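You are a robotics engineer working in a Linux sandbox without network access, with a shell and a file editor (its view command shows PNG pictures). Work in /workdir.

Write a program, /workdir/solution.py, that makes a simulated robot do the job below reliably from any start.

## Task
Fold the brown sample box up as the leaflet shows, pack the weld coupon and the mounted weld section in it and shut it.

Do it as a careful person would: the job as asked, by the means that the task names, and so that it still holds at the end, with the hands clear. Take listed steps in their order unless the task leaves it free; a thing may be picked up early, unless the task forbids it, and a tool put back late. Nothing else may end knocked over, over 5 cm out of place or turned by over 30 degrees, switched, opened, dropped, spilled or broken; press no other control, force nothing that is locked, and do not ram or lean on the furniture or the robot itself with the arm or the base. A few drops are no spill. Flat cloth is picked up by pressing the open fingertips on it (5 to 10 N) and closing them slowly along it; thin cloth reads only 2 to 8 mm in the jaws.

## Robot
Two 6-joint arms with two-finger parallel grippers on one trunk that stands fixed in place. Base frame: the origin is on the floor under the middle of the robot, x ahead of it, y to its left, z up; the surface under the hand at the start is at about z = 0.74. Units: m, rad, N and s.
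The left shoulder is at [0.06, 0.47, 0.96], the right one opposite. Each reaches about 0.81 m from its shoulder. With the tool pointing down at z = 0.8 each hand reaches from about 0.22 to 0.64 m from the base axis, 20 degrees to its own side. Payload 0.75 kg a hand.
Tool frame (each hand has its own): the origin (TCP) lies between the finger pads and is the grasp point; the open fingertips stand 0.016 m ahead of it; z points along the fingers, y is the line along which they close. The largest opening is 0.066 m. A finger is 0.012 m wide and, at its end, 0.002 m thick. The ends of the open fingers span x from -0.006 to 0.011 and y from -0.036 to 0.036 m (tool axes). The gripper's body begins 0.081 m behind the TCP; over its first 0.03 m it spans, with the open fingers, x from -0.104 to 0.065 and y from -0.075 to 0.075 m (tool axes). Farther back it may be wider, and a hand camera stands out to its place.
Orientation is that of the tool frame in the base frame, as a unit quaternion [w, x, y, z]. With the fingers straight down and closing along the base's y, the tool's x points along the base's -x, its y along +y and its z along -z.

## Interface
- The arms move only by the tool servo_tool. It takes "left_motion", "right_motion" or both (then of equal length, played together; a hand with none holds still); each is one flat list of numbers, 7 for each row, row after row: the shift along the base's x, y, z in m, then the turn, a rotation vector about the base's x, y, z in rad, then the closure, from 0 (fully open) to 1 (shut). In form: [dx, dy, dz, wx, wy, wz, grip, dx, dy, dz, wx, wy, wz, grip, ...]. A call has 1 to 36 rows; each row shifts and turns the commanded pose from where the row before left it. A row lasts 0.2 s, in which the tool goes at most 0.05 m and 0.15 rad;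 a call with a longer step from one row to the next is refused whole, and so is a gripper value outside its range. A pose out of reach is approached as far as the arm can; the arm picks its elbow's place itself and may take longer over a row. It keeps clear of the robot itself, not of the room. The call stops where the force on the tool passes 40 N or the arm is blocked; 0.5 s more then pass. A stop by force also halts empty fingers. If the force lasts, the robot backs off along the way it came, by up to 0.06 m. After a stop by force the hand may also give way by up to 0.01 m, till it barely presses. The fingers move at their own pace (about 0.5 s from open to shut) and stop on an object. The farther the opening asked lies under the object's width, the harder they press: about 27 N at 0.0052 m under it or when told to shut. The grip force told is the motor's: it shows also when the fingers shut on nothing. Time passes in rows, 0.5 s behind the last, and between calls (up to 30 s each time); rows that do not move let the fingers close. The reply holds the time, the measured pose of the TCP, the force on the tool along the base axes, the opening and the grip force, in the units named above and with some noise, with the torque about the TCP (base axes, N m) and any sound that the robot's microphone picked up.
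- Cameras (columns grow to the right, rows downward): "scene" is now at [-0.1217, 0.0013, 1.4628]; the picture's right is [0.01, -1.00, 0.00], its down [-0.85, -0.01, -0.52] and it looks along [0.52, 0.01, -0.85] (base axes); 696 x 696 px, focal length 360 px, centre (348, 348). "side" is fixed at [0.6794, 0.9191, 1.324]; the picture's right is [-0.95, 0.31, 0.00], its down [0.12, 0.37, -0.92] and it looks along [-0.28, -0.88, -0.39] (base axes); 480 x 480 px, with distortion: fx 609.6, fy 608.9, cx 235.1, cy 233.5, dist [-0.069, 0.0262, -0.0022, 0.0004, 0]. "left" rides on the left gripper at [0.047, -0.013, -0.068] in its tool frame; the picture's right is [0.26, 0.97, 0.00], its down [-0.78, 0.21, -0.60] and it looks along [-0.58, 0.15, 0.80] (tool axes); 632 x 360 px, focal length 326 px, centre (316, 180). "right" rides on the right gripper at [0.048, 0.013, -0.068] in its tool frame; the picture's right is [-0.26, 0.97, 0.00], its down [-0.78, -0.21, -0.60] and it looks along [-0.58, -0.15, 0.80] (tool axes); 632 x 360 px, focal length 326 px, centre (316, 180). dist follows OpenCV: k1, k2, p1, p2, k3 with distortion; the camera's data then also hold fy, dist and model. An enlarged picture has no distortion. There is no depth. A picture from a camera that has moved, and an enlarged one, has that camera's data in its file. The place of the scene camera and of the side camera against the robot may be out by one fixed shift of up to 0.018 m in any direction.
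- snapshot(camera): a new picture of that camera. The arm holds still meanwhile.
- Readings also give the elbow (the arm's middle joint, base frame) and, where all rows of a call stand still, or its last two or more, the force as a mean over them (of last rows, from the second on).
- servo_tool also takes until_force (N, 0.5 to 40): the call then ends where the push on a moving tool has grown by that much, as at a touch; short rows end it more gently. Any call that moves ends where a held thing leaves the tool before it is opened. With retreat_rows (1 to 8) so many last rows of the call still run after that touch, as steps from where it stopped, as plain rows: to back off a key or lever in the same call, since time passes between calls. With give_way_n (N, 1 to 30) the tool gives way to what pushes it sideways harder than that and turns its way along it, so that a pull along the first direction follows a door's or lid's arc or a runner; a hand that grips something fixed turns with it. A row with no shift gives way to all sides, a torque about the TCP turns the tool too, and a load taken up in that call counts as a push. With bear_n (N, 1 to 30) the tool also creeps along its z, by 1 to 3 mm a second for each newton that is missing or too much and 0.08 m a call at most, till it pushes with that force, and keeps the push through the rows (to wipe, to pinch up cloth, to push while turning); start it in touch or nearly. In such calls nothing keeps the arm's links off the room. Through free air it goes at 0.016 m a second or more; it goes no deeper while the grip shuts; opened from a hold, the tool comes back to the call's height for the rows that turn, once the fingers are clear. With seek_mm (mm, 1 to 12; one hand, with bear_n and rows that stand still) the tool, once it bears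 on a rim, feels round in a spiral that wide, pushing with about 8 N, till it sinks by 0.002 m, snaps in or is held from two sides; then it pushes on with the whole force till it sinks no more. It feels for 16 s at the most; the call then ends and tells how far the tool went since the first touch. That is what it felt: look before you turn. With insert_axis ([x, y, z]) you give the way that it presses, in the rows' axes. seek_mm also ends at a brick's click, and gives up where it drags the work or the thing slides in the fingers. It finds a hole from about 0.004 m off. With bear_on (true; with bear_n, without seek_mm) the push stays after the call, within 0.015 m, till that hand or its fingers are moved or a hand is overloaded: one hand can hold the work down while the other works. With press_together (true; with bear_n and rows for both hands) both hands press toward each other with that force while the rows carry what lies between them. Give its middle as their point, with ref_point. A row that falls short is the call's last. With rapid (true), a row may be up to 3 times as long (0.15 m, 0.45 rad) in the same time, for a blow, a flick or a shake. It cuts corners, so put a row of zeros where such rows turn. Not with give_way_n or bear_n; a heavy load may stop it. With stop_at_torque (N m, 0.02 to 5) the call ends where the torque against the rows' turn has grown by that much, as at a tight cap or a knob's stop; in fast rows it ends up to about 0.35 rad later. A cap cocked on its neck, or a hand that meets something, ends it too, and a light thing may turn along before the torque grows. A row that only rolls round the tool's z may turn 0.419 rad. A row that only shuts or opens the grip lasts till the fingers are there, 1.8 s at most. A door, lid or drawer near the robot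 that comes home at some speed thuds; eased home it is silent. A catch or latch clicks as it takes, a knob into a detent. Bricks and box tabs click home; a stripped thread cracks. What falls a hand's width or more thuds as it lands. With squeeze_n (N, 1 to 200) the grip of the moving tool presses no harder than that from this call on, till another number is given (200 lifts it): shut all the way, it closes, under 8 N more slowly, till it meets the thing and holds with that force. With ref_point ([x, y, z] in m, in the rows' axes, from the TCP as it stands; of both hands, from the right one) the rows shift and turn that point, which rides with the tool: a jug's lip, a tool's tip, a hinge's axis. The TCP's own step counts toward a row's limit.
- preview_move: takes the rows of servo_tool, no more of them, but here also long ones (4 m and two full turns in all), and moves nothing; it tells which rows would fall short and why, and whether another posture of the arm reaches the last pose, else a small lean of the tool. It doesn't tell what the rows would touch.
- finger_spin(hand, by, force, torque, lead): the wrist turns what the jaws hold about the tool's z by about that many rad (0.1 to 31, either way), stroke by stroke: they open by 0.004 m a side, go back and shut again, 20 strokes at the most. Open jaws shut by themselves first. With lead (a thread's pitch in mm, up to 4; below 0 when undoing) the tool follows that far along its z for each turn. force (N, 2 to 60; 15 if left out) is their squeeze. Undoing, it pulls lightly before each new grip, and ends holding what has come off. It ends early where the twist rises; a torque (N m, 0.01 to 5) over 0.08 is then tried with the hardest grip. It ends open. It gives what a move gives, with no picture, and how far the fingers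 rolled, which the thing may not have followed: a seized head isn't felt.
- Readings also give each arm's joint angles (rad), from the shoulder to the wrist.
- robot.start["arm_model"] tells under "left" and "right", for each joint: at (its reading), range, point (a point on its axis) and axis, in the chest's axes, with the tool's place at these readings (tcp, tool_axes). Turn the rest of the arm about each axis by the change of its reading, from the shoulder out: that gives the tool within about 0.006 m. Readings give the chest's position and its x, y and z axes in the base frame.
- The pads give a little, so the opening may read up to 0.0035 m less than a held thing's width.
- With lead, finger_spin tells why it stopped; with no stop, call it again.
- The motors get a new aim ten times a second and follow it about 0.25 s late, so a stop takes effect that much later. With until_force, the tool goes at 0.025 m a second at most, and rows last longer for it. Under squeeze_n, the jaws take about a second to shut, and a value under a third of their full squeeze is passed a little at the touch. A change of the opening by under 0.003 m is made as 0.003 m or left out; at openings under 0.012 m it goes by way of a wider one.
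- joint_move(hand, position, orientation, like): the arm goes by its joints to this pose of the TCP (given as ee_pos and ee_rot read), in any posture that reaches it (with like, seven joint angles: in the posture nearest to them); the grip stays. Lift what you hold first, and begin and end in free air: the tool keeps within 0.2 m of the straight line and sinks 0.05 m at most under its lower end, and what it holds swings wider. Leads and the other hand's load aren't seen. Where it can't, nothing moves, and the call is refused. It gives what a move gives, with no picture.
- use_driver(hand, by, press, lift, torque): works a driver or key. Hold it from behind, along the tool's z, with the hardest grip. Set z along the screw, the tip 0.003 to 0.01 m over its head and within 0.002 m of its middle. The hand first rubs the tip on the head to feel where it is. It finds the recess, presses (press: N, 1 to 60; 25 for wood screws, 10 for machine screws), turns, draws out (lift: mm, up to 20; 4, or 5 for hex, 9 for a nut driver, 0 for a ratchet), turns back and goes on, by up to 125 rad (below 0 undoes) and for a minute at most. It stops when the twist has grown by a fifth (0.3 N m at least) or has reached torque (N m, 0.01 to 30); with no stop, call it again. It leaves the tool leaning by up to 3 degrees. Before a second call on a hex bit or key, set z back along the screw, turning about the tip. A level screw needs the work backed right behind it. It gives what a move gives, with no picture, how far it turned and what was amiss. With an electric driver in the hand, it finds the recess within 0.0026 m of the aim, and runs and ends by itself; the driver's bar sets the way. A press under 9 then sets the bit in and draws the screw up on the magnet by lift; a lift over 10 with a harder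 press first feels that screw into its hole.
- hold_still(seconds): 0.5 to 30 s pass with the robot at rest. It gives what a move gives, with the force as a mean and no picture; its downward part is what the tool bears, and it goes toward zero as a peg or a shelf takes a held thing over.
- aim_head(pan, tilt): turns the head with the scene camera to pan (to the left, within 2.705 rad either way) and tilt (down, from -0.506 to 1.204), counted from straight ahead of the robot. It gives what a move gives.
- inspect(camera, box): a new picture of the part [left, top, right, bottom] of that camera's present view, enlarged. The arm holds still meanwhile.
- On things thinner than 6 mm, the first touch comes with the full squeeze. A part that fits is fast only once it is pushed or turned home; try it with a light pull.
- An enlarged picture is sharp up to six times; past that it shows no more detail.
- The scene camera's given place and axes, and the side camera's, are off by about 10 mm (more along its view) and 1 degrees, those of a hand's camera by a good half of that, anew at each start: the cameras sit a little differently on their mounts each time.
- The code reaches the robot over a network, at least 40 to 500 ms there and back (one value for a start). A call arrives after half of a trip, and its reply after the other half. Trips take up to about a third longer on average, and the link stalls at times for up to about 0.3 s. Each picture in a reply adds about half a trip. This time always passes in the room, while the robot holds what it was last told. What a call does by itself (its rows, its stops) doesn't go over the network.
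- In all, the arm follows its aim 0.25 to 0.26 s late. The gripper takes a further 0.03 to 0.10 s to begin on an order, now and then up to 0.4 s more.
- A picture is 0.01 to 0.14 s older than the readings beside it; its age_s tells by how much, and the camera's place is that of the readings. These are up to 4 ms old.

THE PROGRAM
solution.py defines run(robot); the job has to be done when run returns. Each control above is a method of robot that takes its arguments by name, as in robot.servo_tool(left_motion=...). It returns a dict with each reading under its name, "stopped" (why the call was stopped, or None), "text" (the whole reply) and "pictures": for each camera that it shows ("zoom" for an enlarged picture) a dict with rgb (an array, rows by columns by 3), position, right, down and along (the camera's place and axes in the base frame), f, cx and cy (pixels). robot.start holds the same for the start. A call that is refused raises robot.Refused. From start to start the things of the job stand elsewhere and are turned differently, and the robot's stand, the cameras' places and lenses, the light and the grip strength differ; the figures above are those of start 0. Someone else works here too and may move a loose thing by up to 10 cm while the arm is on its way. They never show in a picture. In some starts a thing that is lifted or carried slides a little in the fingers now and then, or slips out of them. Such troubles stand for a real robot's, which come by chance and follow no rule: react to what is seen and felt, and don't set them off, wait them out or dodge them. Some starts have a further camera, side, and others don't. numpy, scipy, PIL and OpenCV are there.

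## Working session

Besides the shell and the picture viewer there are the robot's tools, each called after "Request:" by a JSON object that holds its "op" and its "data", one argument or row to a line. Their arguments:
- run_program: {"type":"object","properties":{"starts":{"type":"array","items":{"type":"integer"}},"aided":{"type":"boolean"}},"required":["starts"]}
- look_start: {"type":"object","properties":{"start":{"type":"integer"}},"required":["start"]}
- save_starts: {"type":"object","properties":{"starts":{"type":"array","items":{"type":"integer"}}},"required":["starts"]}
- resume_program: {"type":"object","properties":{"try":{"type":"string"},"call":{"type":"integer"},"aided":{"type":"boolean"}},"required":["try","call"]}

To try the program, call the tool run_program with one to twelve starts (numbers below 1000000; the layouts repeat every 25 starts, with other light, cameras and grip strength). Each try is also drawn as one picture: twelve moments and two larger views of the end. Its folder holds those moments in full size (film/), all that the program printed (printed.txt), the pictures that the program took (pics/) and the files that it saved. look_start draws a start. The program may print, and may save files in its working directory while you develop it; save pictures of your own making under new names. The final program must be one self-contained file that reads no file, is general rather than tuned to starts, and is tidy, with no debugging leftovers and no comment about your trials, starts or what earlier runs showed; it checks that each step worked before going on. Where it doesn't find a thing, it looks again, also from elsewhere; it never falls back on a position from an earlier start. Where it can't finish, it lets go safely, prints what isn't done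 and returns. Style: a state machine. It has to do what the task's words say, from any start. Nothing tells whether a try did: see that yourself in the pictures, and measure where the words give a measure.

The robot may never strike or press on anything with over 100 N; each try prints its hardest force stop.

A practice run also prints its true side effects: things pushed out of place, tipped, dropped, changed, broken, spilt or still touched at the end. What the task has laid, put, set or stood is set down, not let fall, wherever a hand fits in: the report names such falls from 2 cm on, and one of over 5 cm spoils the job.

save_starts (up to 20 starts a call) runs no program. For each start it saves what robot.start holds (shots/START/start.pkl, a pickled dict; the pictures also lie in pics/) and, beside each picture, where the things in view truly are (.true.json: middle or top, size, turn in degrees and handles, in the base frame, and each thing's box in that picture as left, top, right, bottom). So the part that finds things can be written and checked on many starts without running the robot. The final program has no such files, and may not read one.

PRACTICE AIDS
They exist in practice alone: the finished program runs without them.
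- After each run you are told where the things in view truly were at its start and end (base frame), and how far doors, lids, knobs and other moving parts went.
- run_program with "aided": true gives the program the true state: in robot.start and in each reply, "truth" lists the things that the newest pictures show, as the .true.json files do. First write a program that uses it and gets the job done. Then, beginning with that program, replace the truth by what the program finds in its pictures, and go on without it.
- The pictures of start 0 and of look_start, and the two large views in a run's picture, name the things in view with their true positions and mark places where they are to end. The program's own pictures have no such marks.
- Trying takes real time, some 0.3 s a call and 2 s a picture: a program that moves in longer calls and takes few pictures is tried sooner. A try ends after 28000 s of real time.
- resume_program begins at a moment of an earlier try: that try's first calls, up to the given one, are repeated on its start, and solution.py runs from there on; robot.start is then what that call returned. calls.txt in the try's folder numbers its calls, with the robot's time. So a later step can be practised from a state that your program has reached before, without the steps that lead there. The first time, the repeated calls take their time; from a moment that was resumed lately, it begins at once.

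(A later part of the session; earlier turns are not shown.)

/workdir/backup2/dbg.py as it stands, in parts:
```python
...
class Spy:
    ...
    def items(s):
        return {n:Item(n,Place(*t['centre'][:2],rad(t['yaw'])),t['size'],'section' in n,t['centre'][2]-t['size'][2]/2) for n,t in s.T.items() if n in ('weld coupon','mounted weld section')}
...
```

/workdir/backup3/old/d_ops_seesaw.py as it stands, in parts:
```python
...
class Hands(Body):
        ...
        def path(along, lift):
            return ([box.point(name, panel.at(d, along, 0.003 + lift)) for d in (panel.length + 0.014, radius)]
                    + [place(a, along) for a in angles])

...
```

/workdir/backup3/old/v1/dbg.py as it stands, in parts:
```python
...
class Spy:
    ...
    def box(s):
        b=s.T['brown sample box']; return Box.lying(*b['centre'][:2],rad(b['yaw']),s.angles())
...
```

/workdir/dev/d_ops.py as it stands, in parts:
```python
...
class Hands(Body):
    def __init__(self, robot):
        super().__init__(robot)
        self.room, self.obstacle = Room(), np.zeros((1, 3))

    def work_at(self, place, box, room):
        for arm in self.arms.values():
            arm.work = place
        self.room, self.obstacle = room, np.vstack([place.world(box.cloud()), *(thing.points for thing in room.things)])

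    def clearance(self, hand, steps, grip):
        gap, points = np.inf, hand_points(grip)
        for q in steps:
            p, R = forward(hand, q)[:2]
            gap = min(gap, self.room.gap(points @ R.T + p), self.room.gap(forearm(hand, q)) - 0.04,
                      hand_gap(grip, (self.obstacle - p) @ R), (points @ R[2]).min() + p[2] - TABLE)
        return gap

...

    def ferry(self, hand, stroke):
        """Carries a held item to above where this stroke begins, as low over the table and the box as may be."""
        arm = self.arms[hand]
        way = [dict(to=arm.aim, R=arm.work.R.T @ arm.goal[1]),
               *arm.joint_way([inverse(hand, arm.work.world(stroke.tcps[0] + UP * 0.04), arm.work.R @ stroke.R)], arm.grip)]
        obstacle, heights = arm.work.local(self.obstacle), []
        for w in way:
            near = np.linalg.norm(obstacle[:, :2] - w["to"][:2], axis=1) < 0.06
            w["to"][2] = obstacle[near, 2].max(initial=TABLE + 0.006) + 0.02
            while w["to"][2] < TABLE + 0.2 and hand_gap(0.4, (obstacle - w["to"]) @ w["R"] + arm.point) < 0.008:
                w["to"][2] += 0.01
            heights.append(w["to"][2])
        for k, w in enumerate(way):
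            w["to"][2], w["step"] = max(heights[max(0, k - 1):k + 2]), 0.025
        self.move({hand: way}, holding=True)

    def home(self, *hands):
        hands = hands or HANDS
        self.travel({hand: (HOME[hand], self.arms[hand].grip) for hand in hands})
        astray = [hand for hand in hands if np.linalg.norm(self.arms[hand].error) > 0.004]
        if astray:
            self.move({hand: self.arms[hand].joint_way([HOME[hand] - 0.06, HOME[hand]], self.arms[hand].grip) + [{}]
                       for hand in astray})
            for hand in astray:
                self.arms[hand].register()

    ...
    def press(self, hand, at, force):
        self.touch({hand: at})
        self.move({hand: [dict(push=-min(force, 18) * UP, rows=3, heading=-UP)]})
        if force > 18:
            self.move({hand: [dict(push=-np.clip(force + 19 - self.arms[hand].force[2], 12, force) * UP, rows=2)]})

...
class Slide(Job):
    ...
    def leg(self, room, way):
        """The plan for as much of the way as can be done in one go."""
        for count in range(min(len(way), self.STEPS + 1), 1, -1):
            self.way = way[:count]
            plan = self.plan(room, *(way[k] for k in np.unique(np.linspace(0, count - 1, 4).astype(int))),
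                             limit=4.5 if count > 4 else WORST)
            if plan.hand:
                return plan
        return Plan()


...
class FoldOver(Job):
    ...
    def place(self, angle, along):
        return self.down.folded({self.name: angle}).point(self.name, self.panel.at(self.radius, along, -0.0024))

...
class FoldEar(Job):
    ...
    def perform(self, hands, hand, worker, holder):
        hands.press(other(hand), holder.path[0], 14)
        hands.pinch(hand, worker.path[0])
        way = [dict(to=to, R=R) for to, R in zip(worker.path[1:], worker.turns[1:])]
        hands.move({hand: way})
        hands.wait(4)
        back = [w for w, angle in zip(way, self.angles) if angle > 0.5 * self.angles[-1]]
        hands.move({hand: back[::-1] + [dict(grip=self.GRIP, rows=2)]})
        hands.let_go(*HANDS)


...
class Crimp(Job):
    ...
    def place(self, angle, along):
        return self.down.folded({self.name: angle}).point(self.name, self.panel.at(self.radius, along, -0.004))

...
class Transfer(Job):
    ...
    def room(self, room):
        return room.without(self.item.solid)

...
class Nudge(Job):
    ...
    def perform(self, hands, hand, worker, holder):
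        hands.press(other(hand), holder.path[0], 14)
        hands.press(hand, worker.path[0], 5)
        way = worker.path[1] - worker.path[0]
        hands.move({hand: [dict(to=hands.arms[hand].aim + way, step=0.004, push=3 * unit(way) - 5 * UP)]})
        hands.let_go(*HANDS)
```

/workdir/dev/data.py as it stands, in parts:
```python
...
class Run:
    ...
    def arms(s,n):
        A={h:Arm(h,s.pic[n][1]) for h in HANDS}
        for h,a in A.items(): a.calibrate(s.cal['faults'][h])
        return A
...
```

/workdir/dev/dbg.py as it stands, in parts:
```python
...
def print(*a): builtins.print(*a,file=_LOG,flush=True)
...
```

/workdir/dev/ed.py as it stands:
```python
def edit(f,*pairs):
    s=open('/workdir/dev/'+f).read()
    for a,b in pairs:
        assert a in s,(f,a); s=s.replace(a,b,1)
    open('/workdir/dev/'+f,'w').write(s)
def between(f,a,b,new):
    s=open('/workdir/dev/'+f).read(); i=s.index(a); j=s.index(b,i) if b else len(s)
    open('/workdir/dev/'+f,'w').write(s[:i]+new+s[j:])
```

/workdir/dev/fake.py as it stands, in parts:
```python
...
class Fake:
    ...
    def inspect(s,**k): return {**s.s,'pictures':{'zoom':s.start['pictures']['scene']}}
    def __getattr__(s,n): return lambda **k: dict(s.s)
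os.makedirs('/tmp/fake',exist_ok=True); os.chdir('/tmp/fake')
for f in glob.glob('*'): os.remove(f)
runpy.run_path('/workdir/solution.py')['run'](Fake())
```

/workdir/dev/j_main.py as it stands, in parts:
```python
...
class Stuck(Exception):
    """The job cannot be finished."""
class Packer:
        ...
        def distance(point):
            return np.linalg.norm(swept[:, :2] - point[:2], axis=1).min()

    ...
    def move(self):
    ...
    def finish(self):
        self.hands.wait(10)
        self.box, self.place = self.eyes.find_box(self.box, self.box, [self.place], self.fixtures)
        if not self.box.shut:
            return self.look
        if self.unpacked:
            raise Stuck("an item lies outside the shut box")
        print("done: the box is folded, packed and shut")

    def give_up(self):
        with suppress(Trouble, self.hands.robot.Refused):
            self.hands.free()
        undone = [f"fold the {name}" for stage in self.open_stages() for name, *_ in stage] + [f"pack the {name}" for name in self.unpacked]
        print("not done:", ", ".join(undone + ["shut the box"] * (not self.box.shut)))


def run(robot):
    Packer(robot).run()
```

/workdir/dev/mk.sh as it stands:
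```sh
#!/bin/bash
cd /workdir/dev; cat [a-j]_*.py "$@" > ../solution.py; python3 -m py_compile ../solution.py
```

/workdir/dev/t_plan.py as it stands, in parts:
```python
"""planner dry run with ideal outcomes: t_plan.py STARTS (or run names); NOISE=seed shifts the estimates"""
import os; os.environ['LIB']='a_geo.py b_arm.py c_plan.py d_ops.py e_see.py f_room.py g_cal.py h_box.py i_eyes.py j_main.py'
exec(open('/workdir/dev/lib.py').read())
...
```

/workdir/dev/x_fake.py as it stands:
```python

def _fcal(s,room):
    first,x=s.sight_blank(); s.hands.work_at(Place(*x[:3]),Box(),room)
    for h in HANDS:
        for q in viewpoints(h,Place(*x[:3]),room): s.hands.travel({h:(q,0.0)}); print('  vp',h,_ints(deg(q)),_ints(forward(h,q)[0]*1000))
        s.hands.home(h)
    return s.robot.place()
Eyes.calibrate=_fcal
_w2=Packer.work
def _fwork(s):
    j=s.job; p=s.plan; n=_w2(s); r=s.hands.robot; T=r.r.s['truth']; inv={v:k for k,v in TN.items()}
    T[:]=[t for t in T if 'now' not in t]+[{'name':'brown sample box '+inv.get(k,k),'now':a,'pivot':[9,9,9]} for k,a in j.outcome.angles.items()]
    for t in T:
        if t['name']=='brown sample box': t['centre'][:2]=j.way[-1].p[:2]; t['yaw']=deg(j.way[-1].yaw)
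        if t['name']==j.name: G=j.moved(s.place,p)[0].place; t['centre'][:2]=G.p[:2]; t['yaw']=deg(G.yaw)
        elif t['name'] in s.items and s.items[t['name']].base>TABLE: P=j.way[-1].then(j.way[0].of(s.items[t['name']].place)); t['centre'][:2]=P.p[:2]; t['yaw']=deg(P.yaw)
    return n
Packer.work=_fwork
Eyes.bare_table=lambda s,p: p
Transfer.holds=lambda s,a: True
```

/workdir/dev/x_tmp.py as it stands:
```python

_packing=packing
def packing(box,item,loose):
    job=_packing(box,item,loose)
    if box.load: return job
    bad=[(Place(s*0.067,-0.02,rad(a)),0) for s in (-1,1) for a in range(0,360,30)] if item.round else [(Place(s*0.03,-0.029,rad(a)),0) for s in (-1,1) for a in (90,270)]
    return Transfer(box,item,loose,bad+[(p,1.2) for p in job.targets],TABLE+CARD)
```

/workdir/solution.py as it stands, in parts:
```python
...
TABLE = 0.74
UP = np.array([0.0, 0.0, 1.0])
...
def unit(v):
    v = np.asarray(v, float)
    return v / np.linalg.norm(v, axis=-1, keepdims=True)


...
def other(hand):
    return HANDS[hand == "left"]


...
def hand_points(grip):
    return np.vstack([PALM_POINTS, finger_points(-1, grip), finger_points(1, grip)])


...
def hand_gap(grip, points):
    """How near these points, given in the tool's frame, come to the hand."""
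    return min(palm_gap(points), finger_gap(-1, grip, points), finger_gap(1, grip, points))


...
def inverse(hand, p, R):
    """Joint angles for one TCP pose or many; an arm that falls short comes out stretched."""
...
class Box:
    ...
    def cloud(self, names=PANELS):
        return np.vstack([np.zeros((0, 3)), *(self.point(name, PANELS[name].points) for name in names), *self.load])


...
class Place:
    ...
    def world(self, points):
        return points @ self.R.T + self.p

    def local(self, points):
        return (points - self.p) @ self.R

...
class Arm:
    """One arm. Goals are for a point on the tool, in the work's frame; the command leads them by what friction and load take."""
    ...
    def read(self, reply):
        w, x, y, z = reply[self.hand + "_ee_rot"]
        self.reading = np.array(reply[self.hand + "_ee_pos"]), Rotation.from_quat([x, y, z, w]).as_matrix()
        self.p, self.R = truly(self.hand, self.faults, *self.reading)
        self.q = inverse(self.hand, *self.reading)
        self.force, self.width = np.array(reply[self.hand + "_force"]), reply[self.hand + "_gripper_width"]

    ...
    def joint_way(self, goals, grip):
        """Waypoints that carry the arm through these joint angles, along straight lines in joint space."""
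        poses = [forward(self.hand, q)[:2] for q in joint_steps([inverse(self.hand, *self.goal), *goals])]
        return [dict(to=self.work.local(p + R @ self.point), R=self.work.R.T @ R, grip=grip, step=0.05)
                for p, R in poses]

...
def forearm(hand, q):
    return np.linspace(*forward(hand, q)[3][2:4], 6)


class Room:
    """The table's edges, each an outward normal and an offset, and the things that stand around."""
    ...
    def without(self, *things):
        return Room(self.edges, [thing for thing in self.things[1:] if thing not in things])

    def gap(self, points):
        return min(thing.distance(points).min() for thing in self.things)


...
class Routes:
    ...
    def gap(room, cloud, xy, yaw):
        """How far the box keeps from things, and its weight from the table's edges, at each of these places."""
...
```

```bash
cd /workdir/dev; cat > /tmp/e3.py <<'E'
exec(open('/workdir/dev/ed.py').read())
between('d_ops.py','    def ferry(self, hand, stroke):','    def home(self, *hands):','''    def ferry(self, hand, stroke):
        """Carries a held item to above where this stroke begins: round tall things, and as low over the rest as may be."""
        arm, work = self.arms[hand], self.arms[hand].work
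        way = [dict(to=arm.aim, R=work.R.T @ arm.goal[1]),
               *arm.joint_way([inverse(hand, work.world(stroke.tcps[0] + UP * 0.04), work.R @ stroke.R)], arm.grip)]
        places, shares = np.array([[*w["to"][:2], TABLE + 0.026] for w in way]), np.linspace(0, 1, len(way))[:, None]
        inward = unit(-work.world(places) * [1, 1, 0]) @ work.R * np.minimum(1, 4 * np.minimum(shares, 1 - shares))
        tall = self.room.without(*(thing for thing in self.room.things if thing.corners[:, 2].max() < TABLE + 0.05))

        def crowded(bulge):
            gaps = [min(tall.gap(work.world(at + (hand_points(0.4) - arm.point) @ w["R"].T)), tall.gap(work.world(at[None])) - 0.045)
                    for at, w in zip(places + bulge * inward, way)]
            return np.sum(np.maximum(0, 0.025 - np.array(gaps)) ** 2)

        places += min((0, 0.02, 0.04, 0.07, 0.1, 0.14, -0.04), key=crowded) * inward
        obstacle = work.local(self.obstacle)
        obstacle = obstacle[np.min([thing.distance(self.obstacle) for thing in tall.things], 0) > 0.001]
        for at, w in zip(places, way):
            at[2] = obstacle[np.linalg.norm(obstacle[:, :2] - at[:2], axis=1) < 0.06, 2].max(initial=TABLE + 0.006) + 0.02
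            while at[2] < TABLE + 0.2 and hand_gap(0.4, (obstacle - at) @ w["R"] + arm.point) < 0.008:
                at[2] += 0.01
        self.move({hand: [dict(w, to=np.r_[places[k, :2], places[max(0, k - 1):k + 2, 2].max()], step=0.025)
                          for k, w in enumerate(way)]}, holding=True)

''')
edit('d_ops.py',
('''        obstacle = work.local(self.obstacle)
        obstacle = obstacle[np.min([thing.distance(self.obstacle) for thing in tall.things], 0) > 0.001]
''','''        obstacle = work.local(np.vstack([self.card, *(thing.points for thing in low)]))
'''),
('''        tall = self.room.without(*(thing for thing in self.room.things if thing.corners[:, 2].max() < TABLE + 0.05))
''','''        low = [thing for thing in self.room.things if thing.corners[:, 2].max() < TABLE + 0.05]
        tall = self.room.without(*low)
'''),
('''self.room, self.obstacle = Room(), np.zeros((1, 3))''','''self.room, self.card = Room(), np.zeros((1, 3))'''),
('''        self.room, self.obstacle = room, np.vstack([place.world(box.cloud()), *(thing.points for thing in room.things)])
''','''        self.room, self.card = room, place.world(box.cloud())
'''),
('''        gap, points = np.inf, hand_points(grip)
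''','''        gap, points, obstacle = np.inf, hand_points(grip), np.vstack([self.card, *(thing.points for thing in self.room.things)])
'''),
('''hand_gap(grip, (self.obstacle - p) @ R)''','''hand_gap(grip, (obstacle - p) @ R)'''),
('''np.unique(np.linspace(0, count - 1, 4).astype(int))''','''np.unique(np.linspace(0, count - 1, max(4, count // 2)).astype(int))'''),
('''        hands.press(other(hand), holder.path[0], 14)
        hands.press(hand, worker.path[0], 5)''','''        hands.press(other(hand), holder.path[0], 18)
        hands.press(hand, worker.path[0], 12)'''),
('''push=3 * unit(way) - 5 * UP)''','''push=6 * unit(way) - 12 * UP)'''))
edit('j_main.py',('''        if self.unpacked:
            raise Stuck("an item lies outside the shut box")''','''        if self.loose or self.missing:
            raise Stuck("an item lies outside the shut box")'''),
('''+ [f"pack the {name}" for name in self.unpacked]''','''+ [f"pack the {name}" for name in self.unpacked]'''))
s=open('dbg.py').read()
s=s.replace('def run(robot):','''_rows=Arm.rows
def rows(s,way):
    out=_rows(s,way); H=globals().get('_HANDS')
    if H:
        worst={}
        for _,_,((p,R),_,g) in out:
            P=hand_points(g)@R.T+p; F=forearm(s.hand,inverse(s.hand,p,R))
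            for i,t in enumerate(H.room.things):
                k='platform' if i==0 else 'leaflet' if t.corners[:,2].max()>0.85 else 'item'
                worst[k]=min(worst.get(k,1),t.distance(P).min(),t.distance(F).min()-0.035)
            o=H.arms[other(s.hand)]
        bad={k:round(v*1000) for k,v in worst.items() if v<0.004}
        if bad:
            import inspect; print('  NEAR',s.hand,bad,[f.function for f in inspect.stack(0)[2:5]])
    return out
Arm.rows=rows
_wa=Hands.work_at
def work_at(s,*a):
    global _HANDS; _HANDS=s; _wa(s,*a)
Hands.work_at=work_at
def run(robot):''')
open('dbg.py','w').write(s)
edit('x_tmp.py',("    if box.load: return job\n","    if not item.round: return job\n"))
edit('fake.py',("os.makedirs('/tmp/fake',exist_ok=True); os.chdir('/tmp/fake')","D=os.environ.get('DIR','/tmp/fake'); os.makedirs(D,exist_ok=True); os.chdir(D)"),("runpy.run_path('/workdir/solution.py')","runpy.run_path(os.environ.get('SOL','/workdir/solution.py'))"))
E
python3 /tmp/e3.py; grep -n "obstacle" *_*.py | grep -v "^t_\|^x_" | cut -c1-140; cat [a-j]_*.py dbg.py x_truth.py x_fake.py > /tmp/fk.py; for s in 17 2; do DIR=/tmp/fk$s SOL=/tmp/fk.py OMP_NUM_THREADS=1 timeout 500 python3 fake.py $s & done; wait; for s in 17 2; do grep -v "^[0-9]\|  vp\|look" /tmp/fk$s/out.txt | cut -c1-110; done
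```

```text
d_ops.py:20:        gap, points, obstacle = np.inf, hand_points(grip), np.vstack([self.card, *(thing.points for thing in self.room.things)])
d_ops.py:24:                      hand_gap(grip, (obstacle - p) @ R), (points @ R[2]).min() + p[2] - TABLE)
d_ops.py:59:        obstacle = work.local(np.vstack([self.card, *(thing.points for thing in low)]))
d_ops.py:61:            at[2] = obstacle[np.linalg.norm(obstacle[:, :2] - at[:2], axis=1) < 0.06, 2].max(initial=TABLE + 0.006) + 0.02
d_ops.py:62:            while at[2] < TABLE + 0.2 and hand_gap(0.4, (obstacle - at) @ w["R"] + arm.point) < 0.008:
  calibrated 32 (345,-150,157) (345,-150,157) [[-1.0, 0.0, 0.24], [-0.69, 0.72, 0.2], [0.73, 0.68, -0.74]] [[[
  item mounted weld section (623,-90,210) 0 
  item weld coupon (627,124,97) 0 
  do 36 t=0 cpu=5 Drag move the box 0.4 (345,-150,157) ->(425,0,167) l dir135 tilt20 q[-49 60 52 -8 49 -110] |
  do 53 t=0 cpu=6 RaiseLid lid 0.3 (425,0,167)  r dir-90 tilt12 q[26 23 126 22 26 19] | l dir120 tilt30 q[-56 
  do 76 t=0 cpu=9 Transfer weld coupon 4.0 (425,0,167)  l dir125 tilt40 q[-23 61 57 -44 41 -106] |
  do 97 t=0 cpu=12 Transfer mounted weld section 7.9 (425,0,167)  r dir-167 tilt40 q[42 64 51 -41 41 -112] |
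  do 119 t=0 cpu=14 Drag move the box 3.7 (425,0,167) ->(525,0,107) l dir0 tilt0 q[-63 53 65 0 63 -95] | r dir
  do 136 t=0 cpu=15 FoldOver right side 1.0 (525,0,107)  l dir180 tilt50 q[-24 44 96 -87 35 33] | r dir-60 til
  do 173 t=0 cpu=18 FoldOver left side 3.6 (525,0,107)  r dir-45 tilt50 q[26 44 97 99 27 112] | l dir180 tilt3
  do 213 t=0 cpu=19 Carry move the box 0.1 (525,0,107) ->(525,60,127) l dir0 tilt3 q[-46 57 50 1 76 117] |
  do 227 t=0 cpu=19 FoldEar right front ear 0.8 (525,60,127)  l dir-96 tilt10 q[-31 50 64 10 61 -85] | r dir-9
  do 248 t=0 cpu=20 Carry move the box 0.0 (525,60,127) ->(425,30,187) l dir0 tilt3 q[-40 50 64 1 69 102] |
  do 261 t=0 cpu=20 FoldEar left front ear 0.6 (425,30,187)  l dir0 tilt3 q[-34 54 57 -2 72 61] | r dir-120 ti
  do 282 t=0 cpu=22 Carry move the box 0.0 (425,30,187) ->(445,-30,157) l dir0 tilt3 q[-56 42 80 -3 60 29] |
  do 295 t=0 cpu=22 FoldOver front wall 0.5 (445,-30,157)  l dir105 tilt50 q[-21 53 76 -62 58 36] | r dir-60 t
  do 334 t=0 cpu=22 RollFront inner wall 0.6 (445,-30,157)  l dir180 tilt14 q[-35 42 75 4 49 -15] | r dir-60 t
  do 372 t=0 cpu=23 FoldEar left back ear 1.0 (445,-30,157)  r dir102 tilt10 q[37 53 60 -7 75 -40] | l dir150 
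  do 392 t=0 cpu=26 Carry move the box 0.3 (445,-30,157) ->(485,0,37) r dir-90 tilt15 q[36 50 66 10 52 -36] |
  do 405 t=0 cpu=26 FoldEar right back ear 1.1 (485,0,37)  l dir78 tilt10 q[-38 58 49 4 82 26] | r dir30 tilt1
  do 426 t=0 cpu=30 Carry move the box 1.2 (485,0,37) ->(605,0,97) l dir-90 tilt30 q[-36 46 77 -17 28 30] |
  do 439 t=0 cpu=31 FoldOver left wing 0.6 (605,0,97)  r dir0 tilt50 q[24 39 108 77 49 -45] | l dir150 tilt30 
  do 476 t=0 cpu=33 Carry move the box 3.6 (605,0,97) ->(565,60,137) l dir-90 tilt30 q[-46 56 58 31 51 -69] |
  do 489 t=0 cpu=34 FoldOver flap 0.8 (565,60,137)  r dir-60 tilt50 q[23 31 129 108 41 -45] | l dir150 tilt30 
  do 525 t=0 cpu=37 Carry move the box 0.1 (565,60,137) ->(605,90,147) l dir180 tilt0 q[-39 54 56 0 70 94] |
  do 538 t=0 cpu=38 FoldOver right wing 2.1 (605,90,147)  l dir180 tilt50 q[-63 44 97 104 24 -36] | r dir-30 t
  do 574 t=0 cpu=43 Carry move the box 0.1 (605,90,147) ->(545,90,147) l dir180 tilt0 q[-32 58 49 0 73 91] |
  do 587 t=0 cpu=45 CreaseBack back wall 3.4 (545,90,147)  l dir90 tilt20 q[-27 48 71 -22 65 106] | r dir-60 t
  do 611 t=0 cpu=49 Carry move the box 0.7 (545,90,147) ->(465,-90,107) l dir-90 tilt15 q[-49 51 64 15 70 -112
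  do 624 t=0 cpu=49 Transfer mounted weld section 0.2 (465,-90,107)  r dir148 tilt15 q[17 27 118 -18 45 -44] |
  do 644 t=0 cpu=52 Transfer weld coupon 3.5 (465,-90,107)  l dir-145 tilt30 q[-17 61 53 -17 39 -148] |
  do 666 t=0 cpu=53 Carry move the box 0.1 (465,-90,107) ->(425,-90,167) r dir0 tilt0 q[35 40 84 0 56 18] |
  do 679 t=0 cpu=54 Shut shut 0.0 (425,-90,167)  r dir-90 tilt30 q[-6 9 136 48 42 -32] | l dir90 tilt56 q[-38 
done: the box is folded, packed and shut
  calibrated 29 (444,-81,198) (444,-81,198) [[-1.0, 0.0, 0.24], [-0.02, 1.0, -0.53], [-1.0, -0.02, 0.28], [0.0
  item mounted weld section (578,233,240) 0 
  item weld coupon (510,349,199) 0 
  do 33 t=0 cpu=5 Drag move the box 0.0 (444,-81,198) ->(384,39,198) l dir0 tilt0 q[-45 53 63 0 64 117] | r di
  do 50 t=0 cpu=6 RaiseLid lid 0.2 (384,39,198)  r dir-90 tilt12 q[24 40 89 16 50 -4] | l dir90 tilt30 q[-53 5
  do 74 t=0 cpu=10 Drag move the box 1.5 (384,39,198) ->(404,-51,238) l dir0 tilt0 q[-40 52 66 0 62 122] | r d
  do 91 t=0 cpu=10 FoldOver left side 0.9 (404,-51,238)  l dir15 tilt50 q[-29 56 68 -60 61 32] | r dir-150 til
  do 129 t=0 cpu=13 Carry move the box 1.1 (404,-51,238) ->(444,-51,198) l dir95 tilt30 q[-55 39 93 34 25 -50]
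  do 142 t=0 cpu=13 Carry move the box 3.5 (444,-51,198) ->(504,-81,158) r dir-95 tilt30 q[31 66 38 31 69 92] 
  do 155 t=0 cpu=14 FoldOver right side 0.9 (504,-81,158)  l dir180 tilt50 q[-67 45 93 88 33 -30] | r dir-60 t
  do 194 t=0 cpu=16 Carry move the box 0.0 (504,-81,158) ->(424,39,198) r dir0 tilt3 q[47 46 71 3 64 -22] |
  do 207 t=0 cpu=16 FoldEar left front ear 0.4 (424,39,198)  l dir0 tilt3 q[-34 46 72 -3 64 52] | r dir-150 ti
  do 228 t=0 cpu=17 Carry move the box 0.0 (424,39,198) ->(484,9,158) l dir0 tilt3 q[-57 43 79 -3 60 17] |
  do 241 t=0 cpu=18 FoldEar right front ear 0.8 (484,9,158)  l dir-96 tilt10 q[-44 42 81 11 60 -130] | r dir-9
  do 262 t=0 cpu=19 Carry move the box 0.1 (484,9,158) ->(444,-51,178) l dir0 tilt3 q[-47 49 65 -1 68 65] |
  do 275 t=0 cpu=20 FoldOver front wall 0.5 (444,-51,178)  l dir105 tilt50 q[-28 39 107 -96 36 53] | r dir-120
  do 313 t=0 cpu=20 RollFront inner wall 0.5 (444,-51,178)  l dir180 tilt14 q[-43 34 91 13 45 130] | r dir-90 
  do 353 t=0 cpu=21 FoldEar left back ear 1.4 (444,-51,178)  r dir102 tilt10 q[36 61 44 -9 80 -62] | l dir120 
  do 375 t=0 cpu=27 Carry move the box 3.8 (444,-51,178) ->(424,9,18) r dir-90 tilt30 q[37 66 38 27 59 -62] |
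  do 387 t=0 cpu=27 Carry move the box 0.0 (424,9,18) ->(404,39,8) l dir0 tilt0 q[-60 47 70 0 63 12] |
  do 400 t=0 cpu=28 FoldEar right back ear 0.5 (404,39,8)  l dir78 tilt10 q[-39 51 63 9 72 52] | r dir60 tilt1
  do 423 t=0 cpu=32 Carry move the box 0.0 (404,39,8) ->(464,-81,28) r dir0 tilt0 q[61 47 70 0 63 -37] |
  do 436 t=0 cpu=33 FoldOver flap 0.7 (464,-81,28)  l dir-105 tilt50 q[-22 28 138 -113 43 63] | r dir30 tilt30
  do 472 t=0 cpu=36 Carry move the box 0.0 (464,-81,28) ->(524,-81,58) r dir0 tilt0 q[43 36 91 0 53 -75] |
  do 485 t=0 cpu=37 FoldOver right wing 0.6 (524,-81,58)  l dir180 tilt50 q[-24 48 88 -55 67 41] | r dir30 til
  do 523 t=0 cpu=40 Carry move the box 0.2 (524,-81,58) ->(564,-21,88) r dir-90 tilt15 q[48 42 83 -18 55 -90] 
  do 537 t=0 cpu=40 FoldOver left wing 0.8 (564,-21,88)  r dir0 tilt50 q[32 32 125 103 41 -60] | l dir150 tilt
  do 573 t=0 cpu=51 Carry move the box 0.2 (564,-21,88) ->(484,-51,48) r dir-90 tilt15 q[42 50 65 -13 54 -129]
  do 587 t=0 cpu=56 CreaseBack back wall 3.3 (484,-51,48)  r dir90 tilt40 q[27 54 66 38 79 -125] | l dir-150 t
  do 611 t=0 cpu=59 Carry move the box 0.0 (484,-51,48) ->(444,39,58) r dir0 tilt0 q[40 43 77 0 60 -98] |
  do 624 t=0 cpu=60 Transfer weld coupon 0.0 (444,39,58)  l dir0 tilt0 q[-15 40 90 0 50 -34] |
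  do 645 t=0 cpu=60 Transfer mounted weld section 0.4 (444,39,58)  l dir-148 tilt15 q[-19 54 62 -16 60 -101] |
  do 666 t=0 cpu=61 Carry move the box 0.0 (444,39,58) ->(424,39,18) r dir0 tilt0 q[48 52 60 0 68 -100] |
  do 680 t=0 cpu=61 Shut shut 0.0 (424,39,18)  l dir-105 tilt30 q[-6 8 139 -50 40 15] | r dir90 tilt56 q[33 55
done: the box is folded, packed and shut
```

```bash
cd /workdir/dev; cat > /tmp/all.sh <<'E'
for s in "$@"; do DIR=/tmp/fk$s SOL=/tmp/fk.py OMP_NUM_THREADS=1 timeout 900 nice python3 /workdir/dev/fake.py $s > /tmp/fk$s.err 2>&1; done
E
(setsid nohup bash /tmp/all.sh 0 1 3 4 5 6 7 8 9 10 11 12 13 14 15 16 18 19 20 21 22 23 24 > /dev/null 2>&1 &); ./mk.sh dbg.py x_cmp.py x_tmp.py; python3 -c "
import runpy,os; os.chdir('/tmp/fake'); runpy.run_path('/workdir/solution.py'); print('ok')"
```

```text
ok
```

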